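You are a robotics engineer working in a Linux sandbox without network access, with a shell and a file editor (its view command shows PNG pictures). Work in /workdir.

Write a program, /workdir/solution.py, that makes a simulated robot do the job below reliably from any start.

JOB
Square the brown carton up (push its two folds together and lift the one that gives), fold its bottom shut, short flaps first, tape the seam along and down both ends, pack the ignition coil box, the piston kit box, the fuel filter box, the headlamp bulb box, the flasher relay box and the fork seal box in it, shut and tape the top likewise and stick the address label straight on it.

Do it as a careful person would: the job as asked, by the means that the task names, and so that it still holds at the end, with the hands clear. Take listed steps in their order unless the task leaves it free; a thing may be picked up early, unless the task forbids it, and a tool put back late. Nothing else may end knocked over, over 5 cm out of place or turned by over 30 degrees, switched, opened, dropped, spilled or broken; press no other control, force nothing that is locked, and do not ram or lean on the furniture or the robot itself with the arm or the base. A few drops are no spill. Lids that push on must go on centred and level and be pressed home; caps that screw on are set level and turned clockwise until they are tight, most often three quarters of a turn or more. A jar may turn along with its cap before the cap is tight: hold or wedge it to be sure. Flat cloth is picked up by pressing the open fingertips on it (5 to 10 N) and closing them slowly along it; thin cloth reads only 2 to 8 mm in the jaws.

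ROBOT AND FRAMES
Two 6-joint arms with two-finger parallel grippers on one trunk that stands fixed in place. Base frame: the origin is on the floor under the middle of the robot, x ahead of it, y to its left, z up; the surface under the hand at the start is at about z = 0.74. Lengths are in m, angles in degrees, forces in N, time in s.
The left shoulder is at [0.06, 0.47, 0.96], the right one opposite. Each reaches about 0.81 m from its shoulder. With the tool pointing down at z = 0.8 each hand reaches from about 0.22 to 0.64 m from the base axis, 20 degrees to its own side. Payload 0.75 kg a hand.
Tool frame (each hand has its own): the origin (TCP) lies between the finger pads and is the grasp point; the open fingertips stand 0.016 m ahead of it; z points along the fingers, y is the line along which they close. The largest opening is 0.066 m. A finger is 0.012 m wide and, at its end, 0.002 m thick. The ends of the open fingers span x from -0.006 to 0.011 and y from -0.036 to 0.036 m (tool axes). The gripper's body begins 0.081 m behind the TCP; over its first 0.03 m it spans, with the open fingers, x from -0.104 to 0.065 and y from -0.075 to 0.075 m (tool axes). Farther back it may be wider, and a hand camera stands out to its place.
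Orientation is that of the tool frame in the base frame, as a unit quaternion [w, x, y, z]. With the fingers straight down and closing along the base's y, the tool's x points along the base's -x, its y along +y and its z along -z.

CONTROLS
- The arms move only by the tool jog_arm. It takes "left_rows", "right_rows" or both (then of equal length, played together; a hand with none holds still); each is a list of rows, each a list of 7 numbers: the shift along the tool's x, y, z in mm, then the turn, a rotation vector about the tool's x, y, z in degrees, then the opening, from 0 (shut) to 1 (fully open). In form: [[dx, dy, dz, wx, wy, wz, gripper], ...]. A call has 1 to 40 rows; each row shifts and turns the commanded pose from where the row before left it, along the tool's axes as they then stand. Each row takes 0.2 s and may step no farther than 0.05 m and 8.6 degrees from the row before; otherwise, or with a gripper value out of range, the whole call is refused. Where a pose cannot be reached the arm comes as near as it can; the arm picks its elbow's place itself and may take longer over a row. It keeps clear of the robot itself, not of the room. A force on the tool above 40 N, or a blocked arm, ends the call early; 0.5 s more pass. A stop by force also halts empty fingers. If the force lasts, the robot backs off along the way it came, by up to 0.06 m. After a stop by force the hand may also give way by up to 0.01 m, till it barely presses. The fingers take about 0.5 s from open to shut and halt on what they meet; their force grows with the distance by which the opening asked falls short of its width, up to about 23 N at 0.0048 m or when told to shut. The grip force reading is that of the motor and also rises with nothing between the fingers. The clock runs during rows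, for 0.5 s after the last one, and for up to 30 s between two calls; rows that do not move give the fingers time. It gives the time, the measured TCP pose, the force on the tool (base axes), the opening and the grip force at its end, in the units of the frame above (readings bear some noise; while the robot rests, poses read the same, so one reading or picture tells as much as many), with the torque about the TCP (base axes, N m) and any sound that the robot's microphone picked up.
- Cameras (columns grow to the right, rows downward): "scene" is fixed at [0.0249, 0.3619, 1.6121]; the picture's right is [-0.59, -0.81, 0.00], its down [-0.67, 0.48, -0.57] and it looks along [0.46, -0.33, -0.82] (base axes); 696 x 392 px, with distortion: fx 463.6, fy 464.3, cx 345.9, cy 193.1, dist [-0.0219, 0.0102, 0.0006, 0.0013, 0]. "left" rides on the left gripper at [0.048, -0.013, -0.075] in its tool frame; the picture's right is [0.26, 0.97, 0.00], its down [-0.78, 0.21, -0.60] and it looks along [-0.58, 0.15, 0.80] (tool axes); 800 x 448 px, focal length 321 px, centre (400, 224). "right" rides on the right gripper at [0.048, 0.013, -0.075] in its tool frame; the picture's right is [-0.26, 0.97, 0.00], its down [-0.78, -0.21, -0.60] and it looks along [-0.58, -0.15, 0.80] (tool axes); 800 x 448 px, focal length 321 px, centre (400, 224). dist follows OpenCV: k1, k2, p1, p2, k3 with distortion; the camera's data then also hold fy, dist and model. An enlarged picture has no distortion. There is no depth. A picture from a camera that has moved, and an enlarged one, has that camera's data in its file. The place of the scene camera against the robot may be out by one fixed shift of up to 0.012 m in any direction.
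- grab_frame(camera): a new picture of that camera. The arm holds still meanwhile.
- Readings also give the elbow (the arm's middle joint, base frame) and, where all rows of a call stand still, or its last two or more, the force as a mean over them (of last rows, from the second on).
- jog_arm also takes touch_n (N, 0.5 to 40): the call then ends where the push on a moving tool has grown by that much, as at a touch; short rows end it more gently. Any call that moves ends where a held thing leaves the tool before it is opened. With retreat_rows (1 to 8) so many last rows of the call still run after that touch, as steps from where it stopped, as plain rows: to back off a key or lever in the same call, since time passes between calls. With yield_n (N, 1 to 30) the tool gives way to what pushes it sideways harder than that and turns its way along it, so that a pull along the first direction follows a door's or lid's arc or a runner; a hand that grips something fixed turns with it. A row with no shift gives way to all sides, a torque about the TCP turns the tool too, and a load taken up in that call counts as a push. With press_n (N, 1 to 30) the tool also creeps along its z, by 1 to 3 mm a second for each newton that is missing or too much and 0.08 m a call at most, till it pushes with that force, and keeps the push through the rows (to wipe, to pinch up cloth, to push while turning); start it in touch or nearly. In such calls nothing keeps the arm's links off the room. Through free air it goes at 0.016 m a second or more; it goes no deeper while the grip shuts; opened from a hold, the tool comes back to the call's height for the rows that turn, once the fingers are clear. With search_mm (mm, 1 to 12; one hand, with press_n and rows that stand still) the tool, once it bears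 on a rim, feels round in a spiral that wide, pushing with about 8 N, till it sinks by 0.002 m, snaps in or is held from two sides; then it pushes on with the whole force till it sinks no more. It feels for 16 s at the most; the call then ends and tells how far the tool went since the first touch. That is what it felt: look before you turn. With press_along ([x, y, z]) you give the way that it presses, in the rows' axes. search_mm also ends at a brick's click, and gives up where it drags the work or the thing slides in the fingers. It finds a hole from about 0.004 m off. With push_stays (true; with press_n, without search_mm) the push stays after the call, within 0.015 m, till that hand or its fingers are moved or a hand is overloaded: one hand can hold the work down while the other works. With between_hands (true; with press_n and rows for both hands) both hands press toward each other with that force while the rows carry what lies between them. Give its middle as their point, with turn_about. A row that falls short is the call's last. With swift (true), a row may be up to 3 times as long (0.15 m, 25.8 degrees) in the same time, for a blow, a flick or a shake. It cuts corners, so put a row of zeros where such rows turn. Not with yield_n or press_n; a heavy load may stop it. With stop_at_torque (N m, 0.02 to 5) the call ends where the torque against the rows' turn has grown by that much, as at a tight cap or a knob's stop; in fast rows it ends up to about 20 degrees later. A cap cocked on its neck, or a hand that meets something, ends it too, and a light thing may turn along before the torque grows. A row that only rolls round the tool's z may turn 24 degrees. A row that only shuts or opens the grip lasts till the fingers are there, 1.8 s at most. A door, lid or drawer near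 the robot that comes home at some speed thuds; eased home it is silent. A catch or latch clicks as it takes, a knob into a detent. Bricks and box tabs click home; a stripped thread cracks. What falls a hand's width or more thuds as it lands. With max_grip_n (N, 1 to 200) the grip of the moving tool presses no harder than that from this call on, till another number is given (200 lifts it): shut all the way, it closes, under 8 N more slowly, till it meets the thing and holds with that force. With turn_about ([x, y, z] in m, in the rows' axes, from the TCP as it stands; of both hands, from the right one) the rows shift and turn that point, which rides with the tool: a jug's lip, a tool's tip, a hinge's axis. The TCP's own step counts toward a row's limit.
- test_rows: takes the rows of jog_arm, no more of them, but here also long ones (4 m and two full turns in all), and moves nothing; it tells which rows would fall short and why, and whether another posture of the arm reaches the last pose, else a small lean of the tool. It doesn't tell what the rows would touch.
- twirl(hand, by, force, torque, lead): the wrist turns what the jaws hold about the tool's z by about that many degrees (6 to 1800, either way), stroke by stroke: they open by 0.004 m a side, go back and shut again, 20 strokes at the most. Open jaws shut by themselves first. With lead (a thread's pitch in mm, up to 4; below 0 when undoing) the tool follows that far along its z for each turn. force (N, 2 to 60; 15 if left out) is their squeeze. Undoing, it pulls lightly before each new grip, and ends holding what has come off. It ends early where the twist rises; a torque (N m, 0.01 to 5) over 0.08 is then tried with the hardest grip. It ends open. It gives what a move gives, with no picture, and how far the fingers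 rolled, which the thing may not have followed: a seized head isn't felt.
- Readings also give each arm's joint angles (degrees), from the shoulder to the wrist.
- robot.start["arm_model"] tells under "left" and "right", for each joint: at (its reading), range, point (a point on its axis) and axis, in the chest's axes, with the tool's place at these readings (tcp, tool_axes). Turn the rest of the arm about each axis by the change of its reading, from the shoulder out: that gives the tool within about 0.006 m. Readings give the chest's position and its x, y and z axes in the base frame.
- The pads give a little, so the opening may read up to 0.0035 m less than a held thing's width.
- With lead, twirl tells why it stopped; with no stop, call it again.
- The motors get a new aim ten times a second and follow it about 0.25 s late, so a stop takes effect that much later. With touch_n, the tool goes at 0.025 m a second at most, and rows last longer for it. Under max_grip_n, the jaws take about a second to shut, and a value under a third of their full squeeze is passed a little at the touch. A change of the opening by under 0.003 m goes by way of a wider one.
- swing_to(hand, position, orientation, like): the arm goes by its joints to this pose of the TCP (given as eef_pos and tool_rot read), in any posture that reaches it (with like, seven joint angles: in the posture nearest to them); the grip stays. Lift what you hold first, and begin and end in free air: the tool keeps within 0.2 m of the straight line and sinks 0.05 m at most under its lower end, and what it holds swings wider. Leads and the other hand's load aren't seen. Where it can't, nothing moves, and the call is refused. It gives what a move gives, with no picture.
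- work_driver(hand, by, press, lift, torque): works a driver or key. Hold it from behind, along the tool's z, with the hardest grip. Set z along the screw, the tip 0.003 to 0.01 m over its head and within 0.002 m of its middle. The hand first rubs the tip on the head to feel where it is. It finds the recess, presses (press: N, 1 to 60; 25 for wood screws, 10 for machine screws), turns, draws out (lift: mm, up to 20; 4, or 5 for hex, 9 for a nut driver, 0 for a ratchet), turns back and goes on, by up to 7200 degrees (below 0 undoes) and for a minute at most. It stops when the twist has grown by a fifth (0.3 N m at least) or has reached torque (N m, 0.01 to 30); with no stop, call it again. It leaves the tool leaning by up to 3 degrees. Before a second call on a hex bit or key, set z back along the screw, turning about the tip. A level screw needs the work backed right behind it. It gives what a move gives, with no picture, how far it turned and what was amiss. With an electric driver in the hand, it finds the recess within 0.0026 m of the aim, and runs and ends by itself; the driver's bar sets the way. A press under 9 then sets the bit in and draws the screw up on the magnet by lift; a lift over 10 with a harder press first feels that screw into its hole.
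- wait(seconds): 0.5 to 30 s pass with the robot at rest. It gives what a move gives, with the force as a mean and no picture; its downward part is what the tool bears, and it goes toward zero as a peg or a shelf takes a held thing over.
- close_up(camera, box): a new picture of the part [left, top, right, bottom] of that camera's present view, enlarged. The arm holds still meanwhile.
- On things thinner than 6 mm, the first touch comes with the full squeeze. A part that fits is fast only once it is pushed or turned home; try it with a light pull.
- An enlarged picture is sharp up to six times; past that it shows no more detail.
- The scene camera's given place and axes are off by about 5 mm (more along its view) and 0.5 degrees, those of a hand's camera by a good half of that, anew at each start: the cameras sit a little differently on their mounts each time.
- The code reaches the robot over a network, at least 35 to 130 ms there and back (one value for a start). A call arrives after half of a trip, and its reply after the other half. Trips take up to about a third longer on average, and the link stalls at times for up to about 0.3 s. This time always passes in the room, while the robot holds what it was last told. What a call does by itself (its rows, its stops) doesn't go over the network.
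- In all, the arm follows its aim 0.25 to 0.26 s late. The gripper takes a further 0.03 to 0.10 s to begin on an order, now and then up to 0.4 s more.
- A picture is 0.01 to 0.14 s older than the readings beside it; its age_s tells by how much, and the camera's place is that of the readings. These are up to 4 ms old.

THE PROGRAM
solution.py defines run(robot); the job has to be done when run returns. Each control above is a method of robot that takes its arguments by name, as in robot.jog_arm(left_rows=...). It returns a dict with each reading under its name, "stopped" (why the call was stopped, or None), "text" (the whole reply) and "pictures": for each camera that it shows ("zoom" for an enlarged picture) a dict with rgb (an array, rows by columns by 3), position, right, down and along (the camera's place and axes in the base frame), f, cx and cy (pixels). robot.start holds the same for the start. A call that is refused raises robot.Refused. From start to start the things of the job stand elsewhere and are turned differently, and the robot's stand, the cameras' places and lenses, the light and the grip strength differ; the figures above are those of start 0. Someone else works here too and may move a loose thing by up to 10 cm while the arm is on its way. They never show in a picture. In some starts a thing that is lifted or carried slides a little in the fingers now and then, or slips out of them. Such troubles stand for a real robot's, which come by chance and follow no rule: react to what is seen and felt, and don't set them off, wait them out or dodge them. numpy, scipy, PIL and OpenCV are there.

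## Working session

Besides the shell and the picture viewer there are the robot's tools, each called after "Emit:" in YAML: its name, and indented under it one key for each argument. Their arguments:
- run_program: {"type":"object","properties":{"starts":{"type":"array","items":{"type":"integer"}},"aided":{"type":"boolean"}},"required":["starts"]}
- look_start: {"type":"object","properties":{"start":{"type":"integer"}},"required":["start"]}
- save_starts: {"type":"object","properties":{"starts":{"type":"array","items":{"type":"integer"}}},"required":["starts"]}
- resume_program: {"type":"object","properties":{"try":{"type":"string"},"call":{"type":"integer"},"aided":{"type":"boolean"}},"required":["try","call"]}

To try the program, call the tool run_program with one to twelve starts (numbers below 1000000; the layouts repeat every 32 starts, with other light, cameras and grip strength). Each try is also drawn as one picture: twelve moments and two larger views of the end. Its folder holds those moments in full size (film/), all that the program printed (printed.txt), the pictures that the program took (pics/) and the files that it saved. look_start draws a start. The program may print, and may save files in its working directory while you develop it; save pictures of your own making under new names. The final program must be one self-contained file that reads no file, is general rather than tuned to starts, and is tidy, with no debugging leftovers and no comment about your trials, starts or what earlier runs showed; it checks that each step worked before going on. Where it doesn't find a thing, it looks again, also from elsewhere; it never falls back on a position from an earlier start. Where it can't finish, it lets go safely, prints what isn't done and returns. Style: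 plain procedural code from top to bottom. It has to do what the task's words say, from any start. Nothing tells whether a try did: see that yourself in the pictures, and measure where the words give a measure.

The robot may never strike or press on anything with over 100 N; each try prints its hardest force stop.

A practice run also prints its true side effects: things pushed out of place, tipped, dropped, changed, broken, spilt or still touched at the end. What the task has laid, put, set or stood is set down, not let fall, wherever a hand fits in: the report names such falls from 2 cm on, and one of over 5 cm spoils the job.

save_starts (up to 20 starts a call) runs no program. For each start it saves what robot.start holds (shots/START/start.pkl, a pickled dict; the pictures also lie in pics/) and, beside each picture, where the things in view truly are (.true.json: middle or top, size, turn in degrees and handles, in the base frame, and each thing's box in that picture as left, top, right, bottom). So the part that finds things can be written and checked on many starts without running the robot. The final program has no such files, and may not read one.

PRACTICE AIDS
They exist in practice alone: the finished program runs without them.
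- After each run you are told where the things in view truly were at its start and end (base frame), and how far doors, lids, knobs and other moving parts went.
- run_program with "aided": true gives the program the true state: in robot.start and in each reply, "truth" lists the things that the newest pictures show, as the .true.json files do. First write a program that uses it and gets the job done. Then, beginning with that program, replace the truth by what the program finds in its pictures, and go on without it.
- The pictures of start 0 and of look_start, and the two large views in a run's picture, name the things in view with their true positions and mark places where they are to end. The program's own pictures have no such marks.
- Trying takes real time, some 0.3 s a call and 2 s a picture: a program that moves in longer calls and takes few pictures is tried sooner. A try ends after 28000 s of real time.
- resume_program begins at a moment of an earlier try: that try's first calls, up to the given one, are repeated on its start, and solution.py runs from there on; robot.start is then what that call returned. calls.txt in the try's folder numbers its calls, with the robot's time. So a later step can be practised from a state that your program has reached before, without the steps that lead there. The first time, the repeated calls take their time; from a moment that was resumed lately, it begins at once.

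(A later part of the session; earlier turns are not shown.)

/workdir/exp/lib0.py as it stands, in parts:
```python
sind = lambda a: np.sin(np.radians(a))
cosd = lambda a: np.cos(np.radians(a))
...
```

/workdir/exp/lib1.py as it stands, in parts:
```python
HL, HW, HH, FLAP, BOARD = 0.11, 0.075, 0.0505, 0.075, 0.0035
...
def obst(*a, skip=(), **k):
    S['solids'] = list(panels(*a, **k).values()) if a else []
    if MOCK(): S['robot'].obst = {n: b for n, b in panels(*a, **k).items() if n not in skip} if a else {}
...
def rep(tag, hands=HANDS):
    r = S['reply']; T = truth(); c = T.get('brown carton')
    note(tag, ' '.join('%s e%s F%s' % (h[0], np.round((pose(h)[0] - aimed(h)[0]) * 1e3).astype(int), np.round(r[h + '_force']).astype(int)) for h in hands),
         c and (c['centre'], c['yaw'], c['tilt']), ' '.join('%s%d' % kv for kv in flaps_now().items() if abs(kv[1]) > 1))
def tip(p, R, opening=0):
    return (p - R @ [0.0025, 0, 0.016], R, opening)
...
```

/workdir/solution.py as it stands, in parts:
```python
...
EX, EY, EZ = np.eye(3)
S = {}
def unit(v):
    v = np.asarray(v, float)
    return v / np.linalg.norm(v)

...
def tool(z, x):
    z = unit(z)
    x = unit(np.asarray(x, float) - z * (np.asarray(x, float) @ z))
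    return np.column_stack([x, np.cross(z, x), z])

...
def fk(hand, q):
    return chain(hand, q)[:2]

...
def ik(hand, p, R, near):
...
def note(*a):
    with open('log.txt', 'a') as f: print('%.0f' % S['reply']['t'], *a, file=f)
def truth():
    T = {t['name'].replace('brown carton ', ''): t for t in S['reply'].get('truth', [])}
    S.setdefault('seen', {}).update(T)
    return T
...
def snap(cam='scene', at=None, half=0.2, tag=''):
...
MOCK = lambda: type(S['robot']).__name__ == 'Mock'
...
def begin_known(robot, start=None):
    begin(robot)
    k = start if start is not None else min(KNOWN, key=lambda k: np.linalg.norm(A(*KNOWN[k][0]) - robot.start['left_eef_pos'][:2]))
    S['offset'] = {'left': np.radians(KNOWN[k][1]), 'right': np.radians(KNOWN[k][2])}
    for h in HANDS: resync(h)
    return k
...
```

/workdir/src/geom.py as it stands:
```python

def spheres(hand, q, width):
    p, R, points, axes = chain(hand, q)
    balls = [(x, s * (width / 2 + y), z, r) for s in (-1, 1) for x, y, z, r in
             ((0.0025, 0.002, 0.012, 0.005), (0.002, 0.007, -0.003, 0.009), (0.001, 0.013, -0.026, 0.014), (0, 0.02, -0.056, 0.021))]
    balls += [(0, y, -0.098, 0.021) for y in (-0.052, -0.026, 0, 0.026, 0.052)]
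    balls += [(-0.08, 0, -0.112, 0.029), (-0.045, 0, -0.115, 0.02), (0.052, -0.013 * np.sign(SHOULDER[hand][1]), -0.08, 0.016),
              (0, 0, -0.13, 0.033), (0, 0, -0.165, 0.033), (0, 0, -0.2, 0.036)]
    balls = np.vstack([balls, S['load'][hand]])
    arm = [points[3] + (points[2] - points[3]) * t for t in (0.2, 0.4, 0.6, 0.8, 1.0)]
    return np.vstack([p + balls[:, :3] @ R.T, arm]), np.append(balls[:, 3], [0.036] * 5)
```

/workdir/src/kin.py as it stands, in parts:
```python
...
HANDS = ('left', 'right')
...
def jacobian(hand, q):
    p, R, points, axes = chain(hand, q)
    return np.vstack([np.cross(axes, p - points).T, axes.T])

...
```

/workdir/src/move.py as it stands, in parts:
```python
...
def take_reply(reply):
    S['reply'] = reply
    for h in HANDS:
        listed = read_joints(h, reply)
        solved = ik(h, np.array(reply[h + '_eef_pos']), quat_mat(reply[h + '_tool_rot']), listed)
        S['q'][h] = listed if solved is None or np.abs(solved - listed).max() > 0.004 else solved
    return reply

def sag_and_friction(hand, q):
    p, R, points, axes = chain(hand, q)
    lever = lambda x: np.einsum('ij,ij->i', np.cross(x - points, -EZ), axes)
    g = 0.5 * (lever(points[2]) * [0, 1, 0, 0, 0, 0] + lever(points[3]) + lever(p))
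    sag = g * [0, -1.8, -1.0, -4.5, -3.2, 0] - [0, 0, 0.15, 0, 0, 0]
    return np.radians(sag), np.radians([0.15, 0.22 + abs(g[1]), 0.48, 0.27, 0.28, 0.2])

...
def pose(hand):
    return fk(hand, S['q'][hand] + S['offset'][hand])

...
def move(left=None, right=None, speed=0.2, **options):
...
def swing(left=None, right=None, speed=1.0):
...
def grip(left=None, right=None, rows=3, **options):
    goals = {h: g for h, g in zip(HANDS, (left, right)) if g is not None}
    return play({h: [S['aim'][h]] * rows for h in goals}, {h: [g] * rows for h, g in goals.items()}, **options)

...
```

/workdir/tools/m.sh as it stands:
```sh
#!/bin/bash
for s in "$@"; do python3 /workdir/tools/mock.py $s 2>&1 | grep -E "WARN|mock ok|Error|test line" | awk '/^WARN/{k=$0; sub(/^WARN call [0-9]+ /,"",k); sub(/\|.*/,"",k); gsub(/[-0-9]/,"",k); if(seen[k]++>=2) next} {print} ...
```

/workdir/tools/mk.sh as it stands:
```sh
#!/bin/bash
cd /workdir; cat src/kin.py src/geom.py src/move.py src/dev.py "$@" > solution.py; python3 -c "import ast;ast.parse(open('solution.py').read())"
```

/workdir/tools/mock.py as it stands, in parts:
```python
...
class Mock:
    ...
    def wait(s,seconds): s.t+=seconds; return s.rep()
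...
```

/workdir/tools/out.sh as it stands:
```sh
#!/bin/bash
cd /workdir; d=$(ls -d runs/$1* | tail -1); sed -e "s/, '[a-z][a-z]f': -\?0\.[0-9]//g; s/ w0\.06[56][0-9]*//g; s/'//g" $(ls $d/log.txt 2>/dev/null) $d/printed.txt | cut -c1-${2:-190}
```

```bash
cd /workdir && cat exp/e14.py; cat runs/041_start3/calls.txt | tail -12; ls runs/041_start3 runs/041_start3/film; python3 - <<'E'
import json
t=json.load(open('shots/3/pics/000_scene.true.json'))
for x in (t if isinstance(t,list) else t['things']): print(x)
E
```

```text
def square_test(extra, vr):
    c, u, v = frame()
    P = lambda a, b, z: c + u * a + v * b + EZ * z
    hinge = P(0.11, 0, 0)
    RP = tool(v * sind(12) - EZ * cosd(12), -v)
    H = lambda a, b, z: (P(a, b, z) - RP @ [-0.005, 0, 0.016], RP, 0.8)
    RR = tool(-u * sind(22) - EZ * cosd(22), -v); side = int(np.sign(RR[:, 1] @ u))
    F = lambda a, z: tip_pose(P(a, vr, z), RR, side)
    move(left=[H(0.0, -0.135, 0.1), H(0.0, -0.135, 0.03)], right=[F(0.268, 0.12), F(0.268, 0.08)])
    move(left=H(0.0, -0.135, 0.008), speed=0.04); settle('left'); state('low')
    move(left=H(0.0, -0.117, 0.008), speed=0.02); state('in')
    move(left=[H(0.0, -0.1175, 0.004), H(-0.003, -0.123, -0.008)], speed=0.02); state('pressed'); snap('left'); snap(); carton_state()
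    c0 = c; c, u, v = frame()
    move(right=F(0.268, 0.03), speed=0.1); move(right=F(0.268, 0.002), speed=0.04); state('low')
    move(right=F(0.256 - 0.012, 0.002), speed=0.02); state('push'); carton_state()
    for a in (5, 10, 15, 20, 27, 35, 42):
        move(right=F(0.11 + 0.148 * cosd(a) - extra, 0.002 + 0.148 * sind(a - 2)), speed=0.02); state('lift %d' % a); carton_state()
        if a in (15, 27, 42): snap(at=hinge, half=0.2); carton_state()
    for a in (30, 20, 10):
        move(right=F(0.11 + 0.148 * cosd(a) - 0.01, 0.003 + 0.148 * sind(a)), speed=0.03); state('back %d' % a); carton_state()
    p, R = aimed('right'); move(right=[(p + u * 0.025, R), (p + u * 0.025 + EZ * 0.1, R)], speed=0.05); state('release'); snap(at=hinge, half=0.2); carton_state()

def gun_pose():
    g = truth()['red tape gun']; h = A(*g['handles'][0]); yaw = np.radians(g['yaw'])
    return h, A(np.cos(yaw), np.sin(yaw), 0)
def gun_in_hand():
    if MOCK():
        if 'gih' not in S: S['gih'] = gun_in_hand2()
        return S['gih']
    return gun_in_hand2()
def gun_in_hand2():
    g = truth()['red tape gun']; h = A(*g['handles'][0]); p, R = pose('right')
    d = R.T @ (A(*g['centre']) - h); w = EY * np.sign(d[1]); f = unit(d * [1, 0, 1])
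    note('   in hand: handle', R.T @ (h - p), 'd', d, 'incline', np.degrees(np.arctan2(f[0], f[2])))
    return R.T @ (h - p) + f * 0.2355, np.column_stack([f, w, np.cross(f, w)])
def gun_test(incline, tilt, press):
    c, u, v = frame()
    move(right=(A(0.33, -0.3, 0.93), tool([0.6, 0, -1], [-1, 0, 0])), left=(A(0.4, 0.2, 0.95), DOWN)); snap('right'); show('tape')
    h, f = gun_pose(); w = np.cross(EZ, f)
    RV = tool(-EZ * cosd(20) + f * sind(20), -f); views = []
    for d in (0.13, 0.2, 0.06):
        move(right=(h + f * d + EZ * 0.12 + w * 0.01, RV)); pic = snap('right'); views.append((pic, S['q']['right'].copy(), pose('right'), truth().get('red tape gun')))
    pickle.dump(views, open('views.pkl', 'wb'))
    RG = tool(f * cosd(incline) - EZ * sind(incline), f)
    g = h + f * 0.044 - EZ * 0.005
    swing(right=(g - RG[:, 2] * 0.1, RG)); move(right=(g, RG, 0.65), speed=0.1); grip(right=0, rows=5); state('grip', ['right']); snap(); gun_in_hand()
    move(right=(g + EZ * 0.15, RG), speed=0.08); state('lift', ['right']); snap(at=g + EZ * 0.1, half=0.25); roller, G = gun_in_hand()
    def gun(p, Gn):
        R = Gn @ G.T
        return p - R @ roller, R
    m = -v
    def Gm(t):
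        f = -EZ * cosd(t) - m * sind(t); w = -m * cosd(t) + EZ * sind(t)
        return np.column_stack([f, w, np.cross(f, w)])
    p0 = c + u * 0.17 + v * 0.04
    move(right=(g + EZ * 0.25, RG), speed=0.1); swing(right=gun(p0 + EZ * 0.12, Gm(tilt)), speed=0.5); snap(at=p0 + EZ * 0.2, half=0.25); roller, G = gun_in_hand()
    move(right=gun(p0 + EZ * 0.045, Gm(tilt)), speed=0.1); state('nose down', ['right']); snap('right'); show('tape')
    RH = tool(u * 0.7 - EZ, -u)
    move(left=[tip_pose(c + u * 0.03 + EZ * 0.06, RH)]); move(left=tip_pose(c + u * 0.03 + EZ * 0.006, RH), speed=0.04)
    for tilt, press in ((25, 0.016), (50, 0.008), (0, 0.016), (-30, 0.008), (-55, 0.008)):
        p0 = c + u * 0.17 + v * (0.1 if tilt > 0 else 0.04 if tilt > -40 else 0.0)
        move(right=gun(p0 + EZ * 0.055, Gm(tilt)), speed=0.1)
        move(right=gun(p0 + EZ * 0.0, Gm(tilt)), speed=0.02, touch_n=2); state('touch %d' % tilt, ['right'])
        p, R = aimed('right')
        move(right=(p - EZ * press, R), speed=0.02); take_reply(S['robot'].wait(seconds=1)); state('press', ['right']); snap('left')
        move(right=(p - EZ * press + m * 0.05, R), speed=0.03); state('draw', ['right']); gun_in_hand()
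        move(right=(p + m * 0.05 + EZ * 0.03, R), speed=0.03); state('raise', ['right']); snap('left'); snap(at=p0 + EZ * 0.03, half=0.12); show('tape')

def run(robot):
    k = begin_known(robot)
    {1: lambda: square_test(0.03, -0.108), 5: lambda: gun_test(90, 25, 0.005)}[k]()
75 127.8 s jog_arm
76 128.8 s jog_arm
77 129.5 s jog_arm
78 130.4 s jog_arm
79 136.0 s wait
80 136.0 s close_up
81 138.0 s jog_arm
82 138.0 s grab_frame
83 139.4 s jog_arm
84 141.9 s jog_arm
85 145.1 s jog_arm
86 145.1 s close_up
runs/041_start3:
calls.txt
film
film.png
log.txt
pics
printed.txt
rec.pkl
s01_.jpg
s02_.jpg
s03_.jpg
s04_.jpg
s05_.jpg
s06_.jpg
s07_.jpg
s08_.jpg
s09_.jpg
s10_.jpg
s11_.jpg
solution.py

runs/041_start3/film:
00_52s.png
01_54s.png
02_61s.png
03_71s.png
04_88s.png
05_94s.png
06_103s.png
07_110s.png
08_119s.png
09_130s.png
10_138s.png
11_145s.png
{'name': 'brown carton', 'centre': [0.426, 0.034, 0.742], 'size': [0.22, 0.101, 0.004], 'yaw': -91.0, 'tilt': 0, 'foot_top_z': [0.74, 0.743], 'box': [284, 224, 383, 261]}
{'name': 'ignition coil box', 'centre': [0.537, 0.35, 0.764], 'size': [0.095, 0.05, 0.04], 'yaw': -94.0, 'tilt': 0, 'foot_top_z': [0.744, 0.784], 'box': [132, 220, 197, 272]}
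{'name': 'brown carton inside', 'top': [0.382, 0.035, 0.818], 'size': [0.208, 0.138], 'yaw': -91.0}
{'name': 'piston kit box', 'centre': [0.353, 0.382, 0.765], 'size': [0.058, 0.055, 0.042], 'yaw': -92.0, 'tilt': 0, 'foot_top_z': [0.744, 0.786], 'box': [160, 298, 214, 356]}
{'name': 'fuel filter box', 'centre': [0.444, 0.37, 0.762], 'size': [0.07, 0.036, 0.036], 'yaw': -99.0, 'tilt': 0, 'foot_top_z': [0.744, 0.78], 'box': [148, 264, 199, 307]}
{'name': 'headlamp bulb box', 'centre': [0.433, 0.26, 0.763], 'size': [0.068, 0.038, 0.038], 'yaw': -93.0, 'tilt': 0, 'foot_top_z': [0.744, 0.782], 'box': [213, 239, 261, 283]}
{'name': 'flasher relay box', 'centre': [0.526, 0.241, 0.763], 'size': [0.05, 0.04, 0.038], 'yaw': -100.0, 'tilt': 0, 'foot_top_z': [0.744, 0.782], 'box': [207, 207, 242, 243]}
{'name': 'fork seal box', 'centre': [0.342, 0.276, 0.756], 'size': [0.08, 0.044, 0.024], 'yaw': -98.0, 'tilt': 0, 'foot_top_z': [0.744, 0.768], 'box': [224, 280, 282, 326]}
{'name': 'address label', 'centre': [0.415, -0.481, 0.815], 'size': [0.076, 0.114, 0.0], 'yaw': -84.0, 'tilt': 0, 'foot_top_z': [0.814, 0.816], 'box': [509, 93, 572, 125]}
{'name': 'brown carton back bottom flap', 'centre': [0.334, -0.113, 0.751], 'handles': [[0.303, -0.148, 0.751]], 'moves': 'turns', 'axis': [-0.02, -1.0, 0.0], 'pivot': [0.372, -0.114, 0.751], 'now': 0.0, 'shut_open': [90.0, 0.0], 'box': [382, 183, 493, 248]}
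{'name': 'brown carton right bottom flap', 'centre': [0.337, -0.149, 0.744], 'handles': [[0.308, -0.124, 0.744]], 'moves': 'turns', 'axis': [0.02, 1.0, -0.03], 'pivot': [0.375, -0.15, 0.744], 'now': -0.0, 'shut_open': [90.0, 0.0], 'box': [434, 216, 469, 236]}
{'name': 'brown carton front bottom flap', 'centre': [0.338, 0.036, 0.742], 'handles': [[0.309, 0.073, 0.742]], 'moves': 'turns', 'axis': [0.02, 1.0, 0.0], 'pivot': [0.376, 0.036, 0.742], 'now': 0.0, 'shut_open': [90.0, 0.0], 'box': [313, 226, 433, 288]}
{'name': 'brown carton left bottom flap', 'centre': [0.342, 0.071, 0.748], 'handles': [[0.312, 0.048, 0.749]], 'moves': 'turns', 'axis': [-0.02, -1.0, 0.03], 'pivot': [0.38, 0.071, 0.748], 'now': 0.0, 'shut_open': [90.0, 0.0], 'box': [311, 223, 402, 285]}
{'name': 'brown carton back wall', 'centre': [0.423, -0.116, 0.751], 'moves': 'turns', 'axis': [-1.0, 0.02, 0.0], 'pivot': [0.42, -0.226, 0.749], 'now': 178.0, 'shut_open': [90.0, 0.0], 'box': [350, 160, 467, 225]}
{'name': 'order tray', 'centre': [0.438, 0.315, 0.746], 'size': [0.23, 0.3, 0.012], 'yaw': -96.0, 'tilt': 0, 'foot_top_z': [0.74, 0.752], 'box': [122, 205, 304, 378]}
{'name': 'new pad pin', 'centre': [0.537, 0.508, 0.766], 'size': [0.012, 0.012, 0.063], 'yaw': 35.0, 'tilt': 90, 'foot_top_z': [0.76, 0.772]}
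```

```bash
cd /workdir && ls view/ runs/026_start5 runs/027_start5 runs/028_start5 2>/dev/null | head -120; cat tools/mock.py
```

```text
runs/026_start5:
calls.txt
film
film.png
log.txt
pics
printed.txt
s01_.jpg
s02_.jpg
s03_.jpg
s04_.jpg
s05_.jpg
s06_.jpg
s07_.jpg
s08_.jpg
s09_.jpg
s10_.jpg
s11_.jpg
s12_.jpg
s13_.jpg
s14_.jpg
s15_.jpg
s16_.jpg
s17_.jpg
s18_.jpg
s19_.jpg
s20_.jpg
solution.py
views.pkl

runs/027_start5:
calls.txt
film
film.png
log.txt
pics
printed.txt
s01_.jpg
s02_.jpg
s03_.jpg
s04_.jpg
s05_.jpg
s06_.jpg
s07_.jpg
solution.py
views.pkl

view/:
a.png
b.png
g0.png
g1.png
g2.png
mask.png
"""Kinematics-only stand-in for the robot: catches crashes and unreachable poses in experiment scripts."""
import sys, os, runpy, json, pickle, io, contextlib
sys.path.insert(0,'/workdir/src')
from kin import *
exec(open('/workdir/src/geom.py').read())
S['load']={h:np.zeros((0,4)) for h in HANDS}
class Mock:
    class Refused(Exception): pass
    def __init__(s, start=0):
        s.start=pickle.load(open(f'/workdir/shots/{start}/start.pkl','rb'))
        s.truth=json.load(open(f'/workdir/shots/{start}/pics/000_scene.true.json'))['things']+[dict(name='red tape gun',centre=[0.425,-0.278,0.769],yaw=3.0,tilt=0,handles=[[0.333,-0.301,0.769]])]
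        s.start['truth']=s.truth; s.t=0; s.n=0; s.g={h:1 for h in HANDS}
        s.T={h:(np.array(s.start[h+'_eef_pos']),quat_mat(s.start[h+'_tool_rot'])) for h in HANDS}; s.q={h:read_joints(h,s.start) for h in HANDS}
    def rep(s):
        r=dict(stopped=None,text='',t=s.t,truth=s.truth,pictures={})
        for h in HANDS:
            q=ik(h,*s.T[h],s.q[h]); s.q[h]=s.q[h] if q is None else q
            r[h+'_eef_pos']=list(s.T[h][0]); r[h+'_tool_rot']=Rot.from_matrix(s.T[h][1]).as_quat()[[3,0,1,2]].tolist()
            r[h+'_joint angles']=np.insert(np.degrees(s.q[h]*JOINT_SIGN[h])+[0,0,90,0,0,0],2,0).tolist()
            r[h+'_force']=[0,0,0]; r[h+'_wrist_torque']=[0,0,0]; r[h+'_grip_width']=max(0.02,s.g[h]*0.066); r[h+'_grasp_force']=0
        return r
    def jog_arm(s,left_rows=None,right_rows=None,**k):
        s.n+=1; worst={}
        for i in range(len(left_rows or right_rows)):
          for h,rows in zip(HANDS,(left_rows,right_rows)):
            if rows:
                r=rows[i]
                assert np.linalg.norm(r[:3])<=50 and np.linalg.norm(r[3:6])<=8.6 and 0<=r[6]<=1 and len(rows)<=40
                p,R=s.T[h]; s.T[h]=(p+R@np.array(r[:3])/1000,R@rotvec(np.radians(r[3:6]))); s.g[h]=r[6]
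                q=ik(h,*s.T[h],s.q[h]); 
                if q is None: worst[h+' reach']=-1; continue
                worst[h+' jump']=min(worst.get(h+' jump',99),35-np.degrees(np.abs(q-s.q[h]).max())); s.q[h]=q
          B={h:spheres(h,s.q[h],s.g[h]*0.066) for h in HANDS}
          v={'hands':1e3*(np.linalg.norm(B['left'][0][:,None]-B['right'][0][None],axis=2)-B['left'][1][:,None]-B['right'][1][None]).min()-8,
             'elbow':1e3*(chain('right',s.q['right'])[2][2][1]+0.53)}
          for h in HANDS:
              c,r=B[h]; body=np.ones(len(r),bool); body[[0,1,4,5]]=False
              v[h+' table']=1e3*(c[body,2]-r[body]-0.742).min(); v[h+' body']=1e3*(np.hypot(np.maximum(c[:,0]-0.2,0),np.maximum(c[:,2]-0.81,0))-r-0.008).min(); v[h+' limit']=margin(s.q[h])-1; v[h+' q5']=abs(np.degrees(s.q[h][4]))-8
          for name,(c0,R0,half) in getattr(s,'obst',{}).items():
              for h in HANDS:
                  c,r=B[h]; body=np.ones(len(r),bool); body[[0,1,4,5]]=False
                  v[h+' '+name]=1e3*(np.linalg.norm(np.maximum(np.abs((c[body]-c0)@R0)-half,0),axis=1)-r[body]).min()
          for k_,x in v.items(): worst[k_]=min(worst.get(k_,1e9),x)
        bad={k_:round(float(x)) for k_,x in worst.items() if x<0}
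        if bad:
            import traceback
            fr=[f for f in traceback.extract_stack() if 'solution' in f.filename and f.name not in ('send','play','move','swing','grip','settle')]
            print('WARN call',s.n,bad,'|',fr[-1].name,fr[-1].line[:70],file=sys.stderr)
        s.t+=0.6+0.2*len(left_rows or right_rows); return s.rep()
    def swing_to(s,hand,position,orientation,like=None):
        s.T[hand]=(np.array(position),quat_mat(orientation))
        if like: s.q[hand]=read_joints(hand,{hand+'_joint angles':like})
        return s.rep()
    def wait(s,seconds): s.t+=seconds; return s.rep()
    def grab_frame(s,camera): return dict(pictures={camera:pickle.load(open('/workdir/shots/0/start.pkl','rb'))['pictures'][camera]},truth=s.truth)
    def close_up(s,camera,box): return dict(pictures={'zoom':s.grab_frame(camera)['pictures'][camera]},truth=s.truth)
if __name__=='__main__':
    os.makedirs('/tmp/mock',exist_ok=True); os.chdir('/tmp/mock')
    m=Mock(int(sys.argv[1]) if len(sys.argv)>1 else 0); buf=io.StringIO()
    try:
        with contextlib.redirect_stdout(buf): runpy.run_path('/workdir/solution.py')['run'](m)
        print('mock ok, t=%.0f'%m.t)
    except Exception:
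        import traceback; print(buf.getvalue()[-500:]); print(traceback.format_exc()[-900:])
```

View /workdir/view/g1.png

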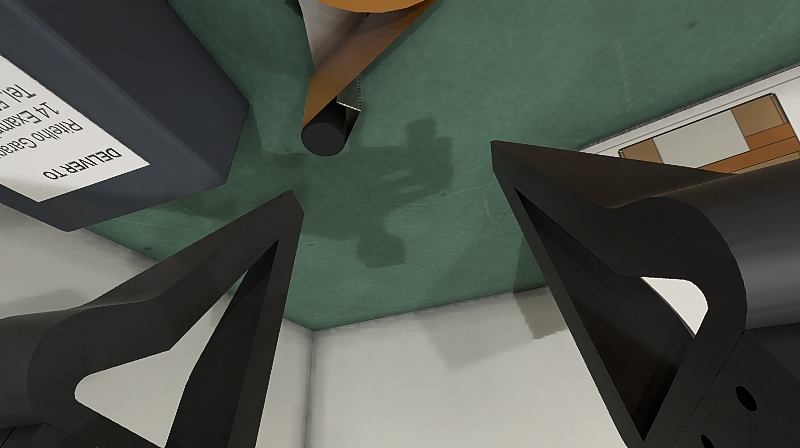

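View /workdir/runs/041_start3/film.png

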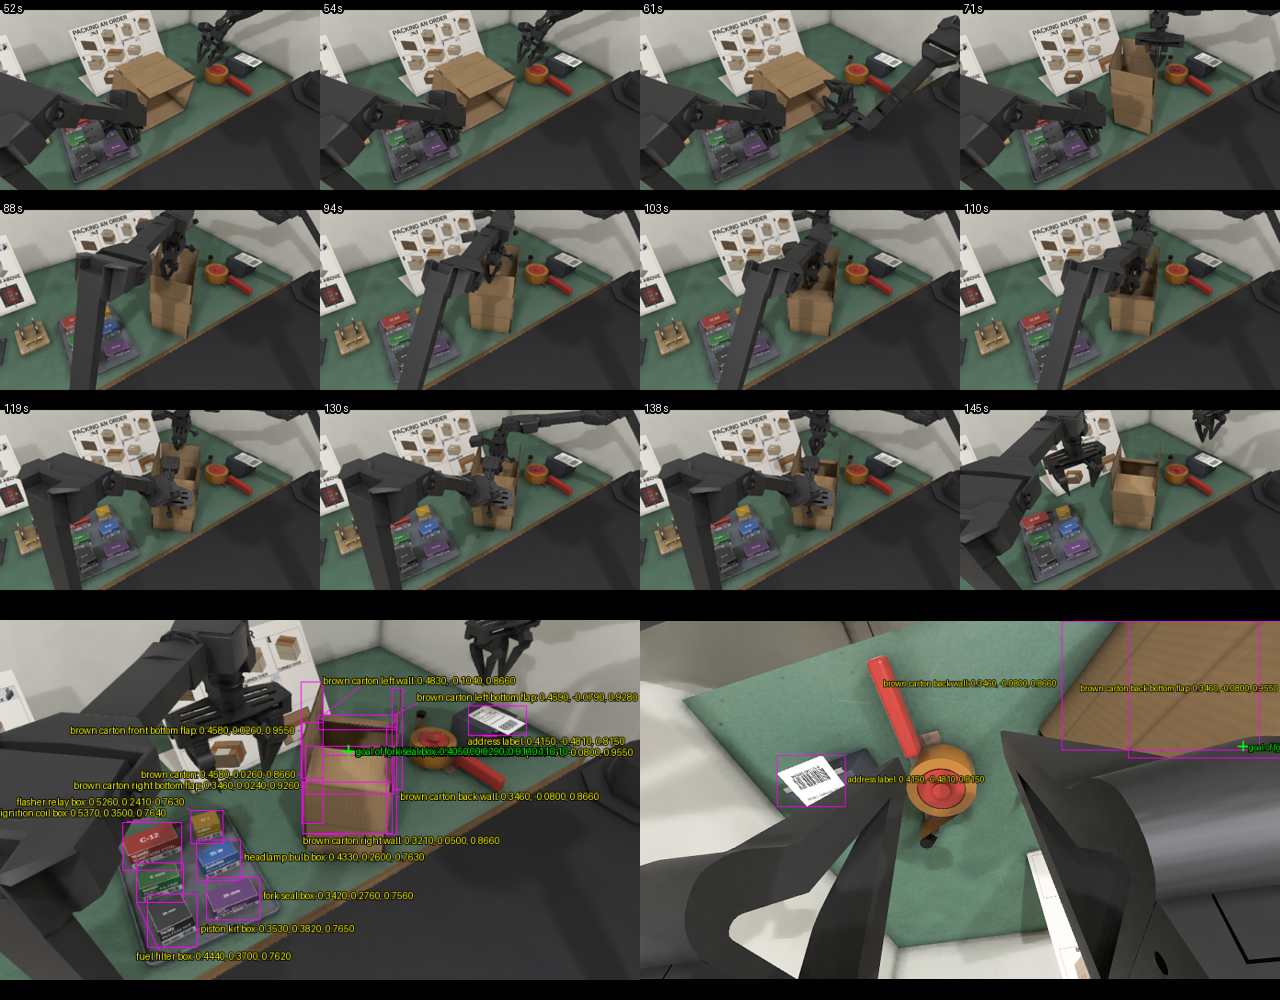

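```bash
cd /workdir && cat > tools/kp2.py <<'E'
import sys; sys.path.insert(0,'src')
from kin import *
np.set_printoptions(precision=2,suppress=True,linewidth=200)
rec=[]
for f in sys.argv[1:]: rec+=pickle.load(open(f,'rb'))
for h in HANDS:
    r=[x for x in rec if x[0]==h]
    Q=np.array([x[2] for x in r]); E=np.array([x[1]-x[2] for x in r]); T=np.array([jacobian(h,x[2]).T@np.r_[x[3],x[4]] for x in r])
    ok=np.abs(np.diff(Q,axis=0)).max(1)<0.3
    dE=np.diff(E,axis=0)[ok]; dT=np.diff(T,axis=0)[ok]
    for j in range(6):
        k=-(dE[:,j]@dT[:,j])/(dE[:,j]@dE[:,j]); res=dT[:,j]+k*dE[:,j]
        print(h,j,'kp %.0f'%k,'rms',np.std(dT[:,j]).round(2),'res',np.std(res).round(2),'n',ok.sum(),'dE rms deg',np.degrees(np.std(dE[:,j])).round(2))
E
python3 tools/kp2.py runs/041_start3/rec.pkl; cat runs/041_start3/log.txt | tail -22 | cut -c1-200
```

```text
left 0 kp 6 rms 0.41 res 0.41 n 39 dE rms deg 0.16
left 1 kp -2 rms 0.68 res 0.68 n 39 dE rms deg 0.48
left 2 kp 80 rms 0.91 res 0.74 n 39 dE rms deg 0.39
left 3 kp 17 rms 0.15 res 0.14 n 39 dE rms deg 0.15
left 4 kp -23 rms 0.66 res 0.65 n 39 dE rms deg 0.31
left 5 kp 3 rms 0.04 res 0.03 n 39 dE rms deg 0.21
right 0 kp 60 rms 0.93 res 0.53 n 39 dE rms deg 0.74
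right 1 kp 48 rms 1.27 res 1.22 n 39 dE rms deg 0.45
right 2 kp -26 rms 1.5 res 1.48 n 39 dE rms deg 0.51
right 3 kp 35 rms 0.39 res 0.28 n 39 dE rms deg 0.44
right 4 kp 69 rms 1.06 res 0.94 n 39 dE rms deg 0.41
right 5 kp 6 rms 0.05 res 0.04 n 39 dE rms deg 0.25
61 before l e[0 0 0] F[0 0 0] r e[0 1 0] F[ 0 -4  2] ([0.494, 0.054, 0.742], -89.0, 0) bb-1 rb1 bw106 rw73 lw73
63 around l e[0 0 0] F[0 0 1] r e[ 2 -1  1] F[-1 -3  1] ([0.494, 0.054, 0.742], -89.0, 0) bb-1 bw106 rb1 rw73 lw73
65 pinch l e[0 0 0] F[-1  0  0] r e[2 2 4] F[-3 -4  6] ([0.495, 0.055, 0.742], -89.0, 0) bb3 bw105 rw74 lw74
71 carried l e[ 0 -1  0] F[ 1  1 -1] r e[-1 -1 -2] F[4 7 0] ([0.453, 0.026, 0.885], 135.0, 87) bb-1 bw106 rw73 lw73
73 down l e[ 0 -1  0] F[0 0 0] r e[-3  4  6] F[-1  1  2] ([0.455, 0.03, 0.867], 134.0, 90) bw106 rw73 lw73
76 stood l e[ 0 -1  1] F[-1  0  0] r e[-3  2  0] F[-4 -6 -3] ([0.455, 0.03, 0.866], 134.0, 90) bw106 rw73
89 around l e[ 1  1 -2] F[-1  0  2] r e[ 1 -1 -2] F[7 6 1] ([0.455, 0.03, 0.866], 134.0, 90) rw73 lw73 bw106
91 pinched l e[ 0  0 -3] F[0 1 4] r e[ 2 -2 -1] F[5 6 0] ([0.445, 0.044, 0.867], 135.0, 90) rw90 lw90 bw89
97 fold 30 l e[-2  0 -1] F[ 0 -3  1] r e[ 6 -7 -1] F[ 8  0 -2] ([0.451, 0.037, 0.867], 135.0, 90) lb2 rb20 lw89 rw89 bw90
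99 fold 55 l e[ 2 -1  1] F[-5  7 -1] r e[-2  2  3] F[ 2 -5 -2] ([0.441, 0.047, 0.869], 135.0, 90) rb60 lw90 rw90 bw89
101 fold 80 l e[4 0 0] F[-5  6  2] r e[-8  8  5] F[5 1 1] ([0.435, 0.054, 0.87], 135.0, 90) rb84 lw90 rw90 bw89
103 fold 105 l e[3 3 1] F[ 1 -2  4] r e[-9  8  2] F[-5 -3 -2] ([0.433, 0.055, 0.868], 135.0, 90) lb-1 rb101 rw90 bw89 lw90
104 fold 125 l e[-2 -1  0] F[ 6 -9  1] r e[-5  6  2] F[-2  2  0] ([0.435, 0.051, 0.868], 136.0, 90) lb-2 rb119 rw89 bw90 lw89
112 released l e[ 0  1 -1] F[-4  6 -2] r e[ 2 -4 -1] F[6 6 2] ([0.441, 0.039, 0.867], 137.0, 90) rb73 lw87 rw87 bw92
117 braced l e[ 0  2 -1] F[0 2 1] r e[ 1 -4  0] F[5 5 0] ([0.441, 0.039, 0.867], 137.0, 90) rw87 rb73 lw87
123 fold 30 l e[-2  0 -2] F[-6  5  1] r e[ 6 -8  5] F[10  2  2] ([0.44, 0.041, 0.872], 137.0, 90) lb18 rw87 rb70 lw87
125 fold 55 l e[-2  0 -2] F[-3  4  0] r e[-18  15   7] F[ 2 -1  3] ([0.439, 0.042, 0.866], 138.0, 90) rw87 rb70 lb62 lw87
127 fold 80 l e[ 0  2 -1] F[-1  2  1] r e[-6  6 -5] F[0 2 5] ([0.449, 0.034, 0.866], 137.0, 90) rw87 lb88 rb70 lw87 bw92
129 fold 105 l e[ 0  1 -1] F[0 1 0] r e[ 3 -3  0] F[0 2 4] ([0.458, 0.026, 0.866], 136.0, 90) lb101 rw87 rb70 lw87 bw92
130 fold 125 l e[ 0  1 -1] F[-1  1  0] r e[ 2 -1  2] F[0 1 4] ([0.458, 0.026, 0.866], 136.0, 90) lb113 rw87 rb70 lw87 bw92
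138 released l e[ 0  0 -1] F[0 1 1] r e[-2  0  1] F[-5 -7 -2] ([0.458, 0.026, 0.866], 136.0, 90) rw87 rb70 lb67 bw92
145 end l e[ 0 -1  0] F[-1  2 -2] r e[0 1 1] F[3 2 1] ([0.458, 0.026, 0.866], 136.0, 90) bw92 rb70 lb67 rw87 lw87
```

```bash
cd /workdir && cat >> src/move.py <<'E'

STIFFNESS = np.array([64.0, 400, 340, 38, 60, 15])

def effort(hand, goal, force, at=None):
    q = ik(hand, goal[0], goal[1], S['aim'][hand] + S['offset'][hand])
    lever = np.zeros(3) if at is None else at - goal[0]
    return jacobian(hand, q).T @ np.append(force, np.cross(lever, force)) / STIFFNESS

def felt(hand, at=None):
    q = S['q'][hand] + S['offset'][hand]
    J = jacobian(hand, q)
    lever = np.zeros(3) if at is None else at - fk(hand, q)[0]
    A = (J[:3] + np.cross(J[3:].T, lever).T).T / STIFFNESS[:, None]
    return np.linalg.lstsq(A, S['cmd'][hand] - S['q'][hand] - S['lag'][hand] - sag_and_friction(hand, q)[0], rcond=None)[0]
E
python3 - <<'E'
s=open('/workdir/exp/e22.py').read()
open('/workdir/exp/lib1.py','a').write(s[:s.index('def run(')])
s=open('/workdir/exp/lib1.py').read()
s=s.replace("np.round(r[h + '_force']).astype(int)) for h in hands),\n         c and","np.round(-felt(h)).astype(int)) for h in hands),\n         c and")
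open('/workdir/exp/lib1.py','w').write(s)
E
cat > exp/lib2.py <<'E'
def carton_pose(up=-1):
    c = truth().get('brown carton') or S['seen']['brown carton']
    U = A(cosd(c['yaw']), sind(c['yaw']), 0); V = EZ * up; N = np.cross(U, V)
    return A(*c['centre']) + N * (HW + 0.002), np.column_stack([U, V, N])
def touch(p, n, R, opening=0):
    return tip(p + n * (0.006 * abs(n @ R[:, 0]) + 0.002 * abs(n @ R[:, 1])), R, opening)
def push(forces, speed=0.04, **goals):
    return move(**goals, speed=speed, bias={h: effort(h, goals[h][-1] if isinstance(goals[h], list) else goals[h], *(f if isinstance(f, tuple) else (f,))) for h, f in forces.items()})
def long_flaps(o, K, r=0.058):
    U, V, N = K.T; rim = o + EZ * HH; side = {'left': -1, 'right': 1}
    Rs = {'right': tool(-N * cosd(42) - EZ * sind(42), -EZ), 'left': tool(unit(N - U * 1.2) * cosd(42) - EZ * sind(42), -EZ)}
    def at(h, g, off=0.0):
        n = N * side[h] * cosd(g) + EZ * sind(g)
        return touch(rim + N * side[h] * (HW - r * sind(g)) + EZ * r * cosd(g) + n * (BOARD + off), n, Rs[h], 0.9 if h == 'right' else 0)
    obst(o, K, {(-1, 'r'): 70, (-1, 'l'): 70}, skip=['flapb-1', 'flapf-1'])
    for h in HANDS[::-1]: swing(**{h: [at(h, 0, 0.03), at(h, 90)]})
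    obst()
    move(**{h: at(h, 0, 0.002) for h in HANDS}, speed=0.06); rep('at')
    for g in (5, 15, 30, 45, 60, 75, 88, 92):
        push({h: -(N * side[h] * cosd(g) + EZ * sind(g)) * min(9, 4 + g / 6) for h in HANDS}, **{h: at(h, g) for h in HANDS}); rep('long %d' % g)
        if g in (30, 88): snap(at=o, half=0.25)
    take_reply(S['robot'].wait(seconds=8))
    move(**{h: [at(h, 70), at(h, 50), at(h, 30, 0.02), at(h, 30, 0.06)] for h in HANDS}, speed=0.08); snap(); rep('let go')
def gun_pose():
    g = truth()['red tape gun']; h = A(*g['handles'][0]); yaw = np.radians(g['yaw'])
    return h, A(np.cos(yaw), np.sin(yaw), 0)
def gun_in_hand():
    g = truth().get('red tape gun')
    if MOCK(): hh, d = A(-0.031, 0, -0.024), A(0.087, -0.018, 0.035)
    elif g is None: return S['gun']
    else:
        h = A(*g['handles'][0]); p, R = pose('right'); d = R.T @ (A(*g['centre']) - h); hh = R.T @ (h - p)
    f0 = unit(d * [1, 0, 1]); w0 = -EY; a = np.arcsin((d @ w0) / np.linalg.norm(d)) - np.arctan2(0.018, 0.0935)
    f = f0 * np.cos(a) + w0 * np.sin(a); w = w0 * np.cos(a) - f0 * np.sin(a)
    note('   in hand: handle', hh, 'incline %.0f pry %.0f' % (np.degrees(np.arctan2(f0[0], f0[2])), np.degrees(a)))
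    return hh + f * 0.24 - w * 0.04, np.column_stack([f, w, np.cross(f, w)])
def take_gun():
    swing(right=(A(0.33, -0.3, 0.93), tool([0.6, 0, -1], [-1, 0, 0]), 1)); snap('right')
    h, f = gun_pose(); RG = tool(-EZ, f); g = h + f * 0.044 - EZ * 0.005
    swing(right=(g + EZ * 0.1, RG)); move(right=(g, RG, 0.65), speed=0.1); grip(right=0, rows=5)
    move(right=(g + EZ * 0.15, RG), speed=0.08); snap(); S['gun'] = gun_in_hand(); S['home'] = (g, RG)
    roller, G = S['gun']
    S['load']['right'] = np.array([(*(roller + G @ [a, b, 0]), r) for a, b, r in ((0, 0.005, 0.03), (-0.105, 0.062, 0.06), (-0.05, 0.02, 0.03), (-0.24, 0.04, 0.02), (-0.28, 0.04, 0.02))])
E
cat > exp/e23.py <<'E'
def run(robot):
    begin_known(robot, 3); snap()
    if MOCK(): robot.truth[0].update(centre=[0.458, 0.026, 0.866], yaw=136)
    o, K = carton_pose(); long_flaps(o, K)
    o, K = carton_pose(); U, V, N = K.T
    obst(o, K, {(-1, 'r'): 70, (-1, 'l'): 70, (-1, 'f'): 43, (-1, 'b'): 43}, skip=['flapb-1', 'flapf-1'])
    RH = tool(-U * cosd(55) - EZ * sind(55), -EZ); top = o + EZ * (HH + BOARD)
    H = lambda a, z: touch(top + U * a + EZ * z, EZ, RH, 0.55)
    swing(left=H(0.07, 0.09)); obst(); snap('left')
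    move(left=H(0.07, 0.05)); 
    for z, F in ((0.035, 8), (0.02, 14), (0.008, 18), (0, 22), (0, 26)):
        push({'left': -EZ * F}, left=H(0.07, z)); rep('hold %.3f' % z)
    swing(right=(A(0.42, -0.22, 1.0), tool(U * cosd(25) - EZ * sind(25), -EZ), 1)); snap('right'); rep('held')
E
tools/mk.sh exp/lib0.py exp/lib1.py exp/lib2.py exp/e23.py; sed -i 's/^def run(robot):\n    begin_known/&/' solution.py; tools/m.sh 3 | grep -v table
```

```text
mock ok, t=44
```

Emit:
resume_program:
  try: "041_start3"
  call: 86
  aided: true

```text
start 3: the program ran to its end; ended at 224 s after 52 calls; force stops 4, the hardest at 41 N; side effects: post carton front bottom is still touched; picture: runs/042_start3/film.png
truly, at the start (base frame, m): brown carton middle [0.426, 0.034, 0.742], turned -91.0 degrees; ignition coil box middle [0.537, 0.35, 0.764], turned -94.0 degrees; brown carton inside top [0.382, 0.035, 0.818], turned -91.0 degrees; piston kit box middle [0.353, 0.382, 0.765], turned -92.0 degrees; fuel filter box middle [0.444, 0.37, 0.762], turned -99.0 degrees; headlamp bulb box middle [0.433, 0.26, 0.763], turned -93.0 degrees; flasher relay box middle [0.526, 0.241, 0.763], turned -100.0 degrees; fork seal box middle [0.342, 0.276, 0.756], turned -98.0 degrees; address label middle [0.415, -0.481, 0.815], turned -84.0 degrees; brown carton back bottom flap middle [0.334, -0.113, 0.751], turned to 0.0 degrees (shut 90.0, open 0.0); brown carton right bottom flap middle [0.337, -0.149, 0.744], turned to -0.0 degrees (shut 90.0, open 0.0); brown carton front bottom flap middle [0.338, 0.036, 0.742], turned to 0.0 degrees (shut 90.0, open 0.0); brown carton left bottom flap middle [0.342, 0.071, 0.748], turned to 0.0 degrees (shut 90.0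, open 0.0); brown carton back wall middle [0.423, -0.116, 0.751], turned to 178.0 degrees (shut 90.0, open 0.0); order tray middle [0.438, 0.315, 0.746], turned -96.0 degrees; new pad pin middle [0.537, 0.508, 0.766], turned 35.0 degrees
truly, at the end (base frame, m): brown carton middle [0.462, 0.112, 0.911], turned 151.0 degrees; ignition coil box middle [0.537, 0.35, 0.764], turned -94.0 degrees; brown carton inside top [0.419, 0.035, 0.924], turned 151.0 degrees; piston kit box middle [0.353, 0.382, 0.765], turned -92.0 degrees; fuel filter box middle [0.444, 0.37, 0.762], turned -99.0 degrees; headlamp bulb box middle [0.433, 0.26, 0.763], turned -93.0 degrees; flasher relay box middle [0.526, 0.241, 0.763], turned -100.0 degrees; fork seal box middle [0.342, 0.276, 0.756], turned -98.0 degrees; address label middle [0.415, -0.481, 0.815], turned -84.0 degrees; brown carton front bottom flap middle [0.444, 0.08, 0.991], turned to 6.4 degrees (shut 90.0, open 0.0); brown carton right bottom flap middle [0.35, 0.068, 0.938], turned to 70.2 degrees (shut 90.0, open 0.0); brown carton left bottom flap middle [0.483, -0.008, 0.939], turned to 67.1 degrees (shut 90.0, open 0.0); brown carton front top flap middle [0.478, 0.14, 0.828], turned to 1.6 degrees (shut 90.0, open 0.0); brown carton right wall middle [0.329, 0.104, 0.882], turned to 89.8 degrees (shut 90.0, open 0.0); brown carton left wall middle [0.524, -0.005, 0.882], turned to 89.8 degrees (shut 90.0, open 0.0); brown carton back bottom flap middle [0.376, -0.04, 0.936], turned to 1.4 degrees (shut 90.0, open 0.0)
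truly, parts that move: brown carton back bottom flap turns from 90 (shut) to 0 (open) degrees: 0 at the start, -1.6 to 7.5 on the way, 1.4 at the end; brown carton right bottom flap turns from 90 (shut) to 0 (open) degrees: -0 at the start, -0 to 120.1 on the way, 70.2 at the end; brown carton front bottom flap turns from 90 (shut) to 0 (open) degrees: 0 at the start, -0.4 to 7.1 on the way, 6.4 at the end; brown carton left bottom flap turns from 90 (shut) to 0 (open) degrees: 0 at the start, -2 to 114.7 on the way, 67.1 at the end; brown carton back wall turns from 90 (shut) to 0 (open) degrees: 178 at the start, 89.1 to 178 on the way, 90.1 at the end; brown carton right wall turns from 90 (shut) to 0 (open) degrees: 73.8 at the start, 73.8 to 90.9 on the way, 89.8 at the end; brown carton right top flap turns from 90 (shut) to 0 (open) degrees: -0 at the start, -0 to -0 on the way, -0 at the end; brown carton left wall turns from 90 (shut) to 0 (open) degrees: 73.8 at the start, 73.8 to 90.9 on the way, 89.8 at the end
```

```bash
cd /workdir; tools/out.sh 042 | head -40
```

```text
157 at l e[ 0 -1 -2] F[ 1 -1 -3] r e[ 0 -2  1] F[-2 -4  4] ([0.458, 0.026, 0.866], 136.0, 90) bw92 rb70 lb67 rw87 lw87
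158 long 5 l e[-6 -5 -1] F[ 2  2 -2] r e[ 1 -4  0] F[-5 -6  4] ([0.452, 0.023, 0.866], 136.0, 90) fb6 bb7 bw90 rb70 lb67 rw89 lw89
159 long 15 l e[ 9  9 -1] F[ 2 10  3] r e[ 1 -4  1] F[-6 -8  6] ([0.459, 0.029, 0.866], 135.0, 90) fb6 bb7 bw90 rb70 lb67 rw89 lw89
160 stopped stopped in row 3 (left hand): the arm was blocked; the commanded pose is now the measured one
162 long 30 l e[2 2 0] F[ 0  1 -1] r e[0 0 0] F[-1 -1  1] ([0.473, 0.043, 0.866], 136.0, 90) fb3 bb5 bw90 rb70 lb67 rw89 lw89
164 stopped stopped in row 8 (left hand): the arm was blocked; the commanded pose is now the measured one
166 long 45 l e[2 2 0] F[ 0  0 -1] r e[0 0 0] F[-1 -1  0] ([0.482, 0.052, 0.866], 136.0, 90) fb4 bb5 bw90 rb70 lb67 rw89 lw89
168 stopped stopped in row 9 (left hand): the arm was blocked; the commanded pose is now the measured one
170 long 60 l e[2 2 0] F[ 0  1 -1] r e[0 0 0] F[0 0 0] ([0.487, 0.057, 0.866], 136.0, 90) fb4 bb5 bw91 rb70 lb67 rw89 lw89
172 stopped stopped in row 11 (left hand): the arm was blocked (hand on something outside); the commanded pose is now the measured one
174 long 75 l e[2 3 0] F[ 1  0 -1] r e[0 0 0] F[-1 -1  1] ([0.492, 0.063, 0.866], 136.0, 90) fb4 bb3 bw91 lb67 rb70 rw89 lw89
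177 stopped stopped in row 12 (left hand): the arm was blocked (hand on something outside); the commanded pose is now the measured one
178 long 88 l e[2 2 0] F[0 1 0] r e[0 0 0] F[0 0 2] ([0.495, 0.066, 0.866], 136.0, 90) fb4 bb2 bw91 lb67 rb70 lw89 rw89
181 stopped stopped in row 13 (left hand): the arm was blocked (hand on something outside); the commanded pose is now the measured one
183 long 92 l e[2 2 1] F[0 0 0] r e[0 0 0] F[-1 -1  1] ([0.496, 0.067, 0.866], 137.0, 90) fb4 bb1 bw90 lb67 rb70 rw89
193 stopped stopped in row 8 (left hand): the arm was blocked; the commanded pose is now the measured one
195 let go l e[1 1 0] F[-1  1 -1] r e[-1  0 -1] F[ 0  1 -4] ([0.495, 0.062, 0.87], 137.0, 91) fb2 bb1 bw91 rb70 lb67 rw88
201 hold 0.035 l e[46 33 41] F[-9 25 42] r e[-4 -4 -7] F[-4 -5 -2] ([0.455, 0.109, 0.916], 150.0, 117) bb7 fb7 bw90 lb67 rb70 lw89 rw89
202 stopped stopped in row 2 (left hand): the force on the tool passed its limit at 40 N (the readings are from after the stop); the commanded pose is now the mea
204 hold 0.020 l e[5 4 1] F[0 2 1] r e[-3 -2 -5] F[-2 -2 -2] ([0.461, 0.112, 0.918], 150.0, 115) bb4 fb4 bw91 lb67 rb70 lw89 rw89
207 stopped stopped in row 12 (left hand): the force on the tool passed its limit at 40 N (the readings are from after the stop); the commanded pose is now the me
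209 hold 0.008 l e[3 4 0] F[1 1 0] r e[-1 -3 -5] F[ 0  0 -3] ([0.463, 0.11, 0.916], 150.0, 114) bb4 fb3 bw91 lb66 rb70 rw88 ft1
212 stopped stopped in row 12 (left hand): the force on the tool passed its limit at 41 N (the readings are from after the stop); the commanded pose is now the me
213 hold 0.000 l e[2 2 0] F[ 0  0 -1] r e[ 0 -4 -4] F[-1 -2 -2] ([0.462, 0.111, 0.911], 151.0, 112) bb3 fb6 bw90 lb67 rb70 ft1 rw89
216 stopped stopped in row 10 (left hand): the force on the tool passed its limit at 40 N (the readings are from after the stop); the commanded pose is now the me
217 hold 0.000 l e[2 1 1] F[0 1 1] r e[ 1 -3 -3] F[ 1  0 -2] ([0.462, 0.112, 0.909], 151.0, 111) bb2 fb6 bw90 lb67 rb70 ft1 rw89
224 held l e[2 1 2] F[0 0 2] r e[ 2 -1  1] F[ 0 -1  1] ([0.462, 0.112, 0.911], 151.0, 112) fb6 rb70 lb67 ft1 rw89 lw89 bb1
```

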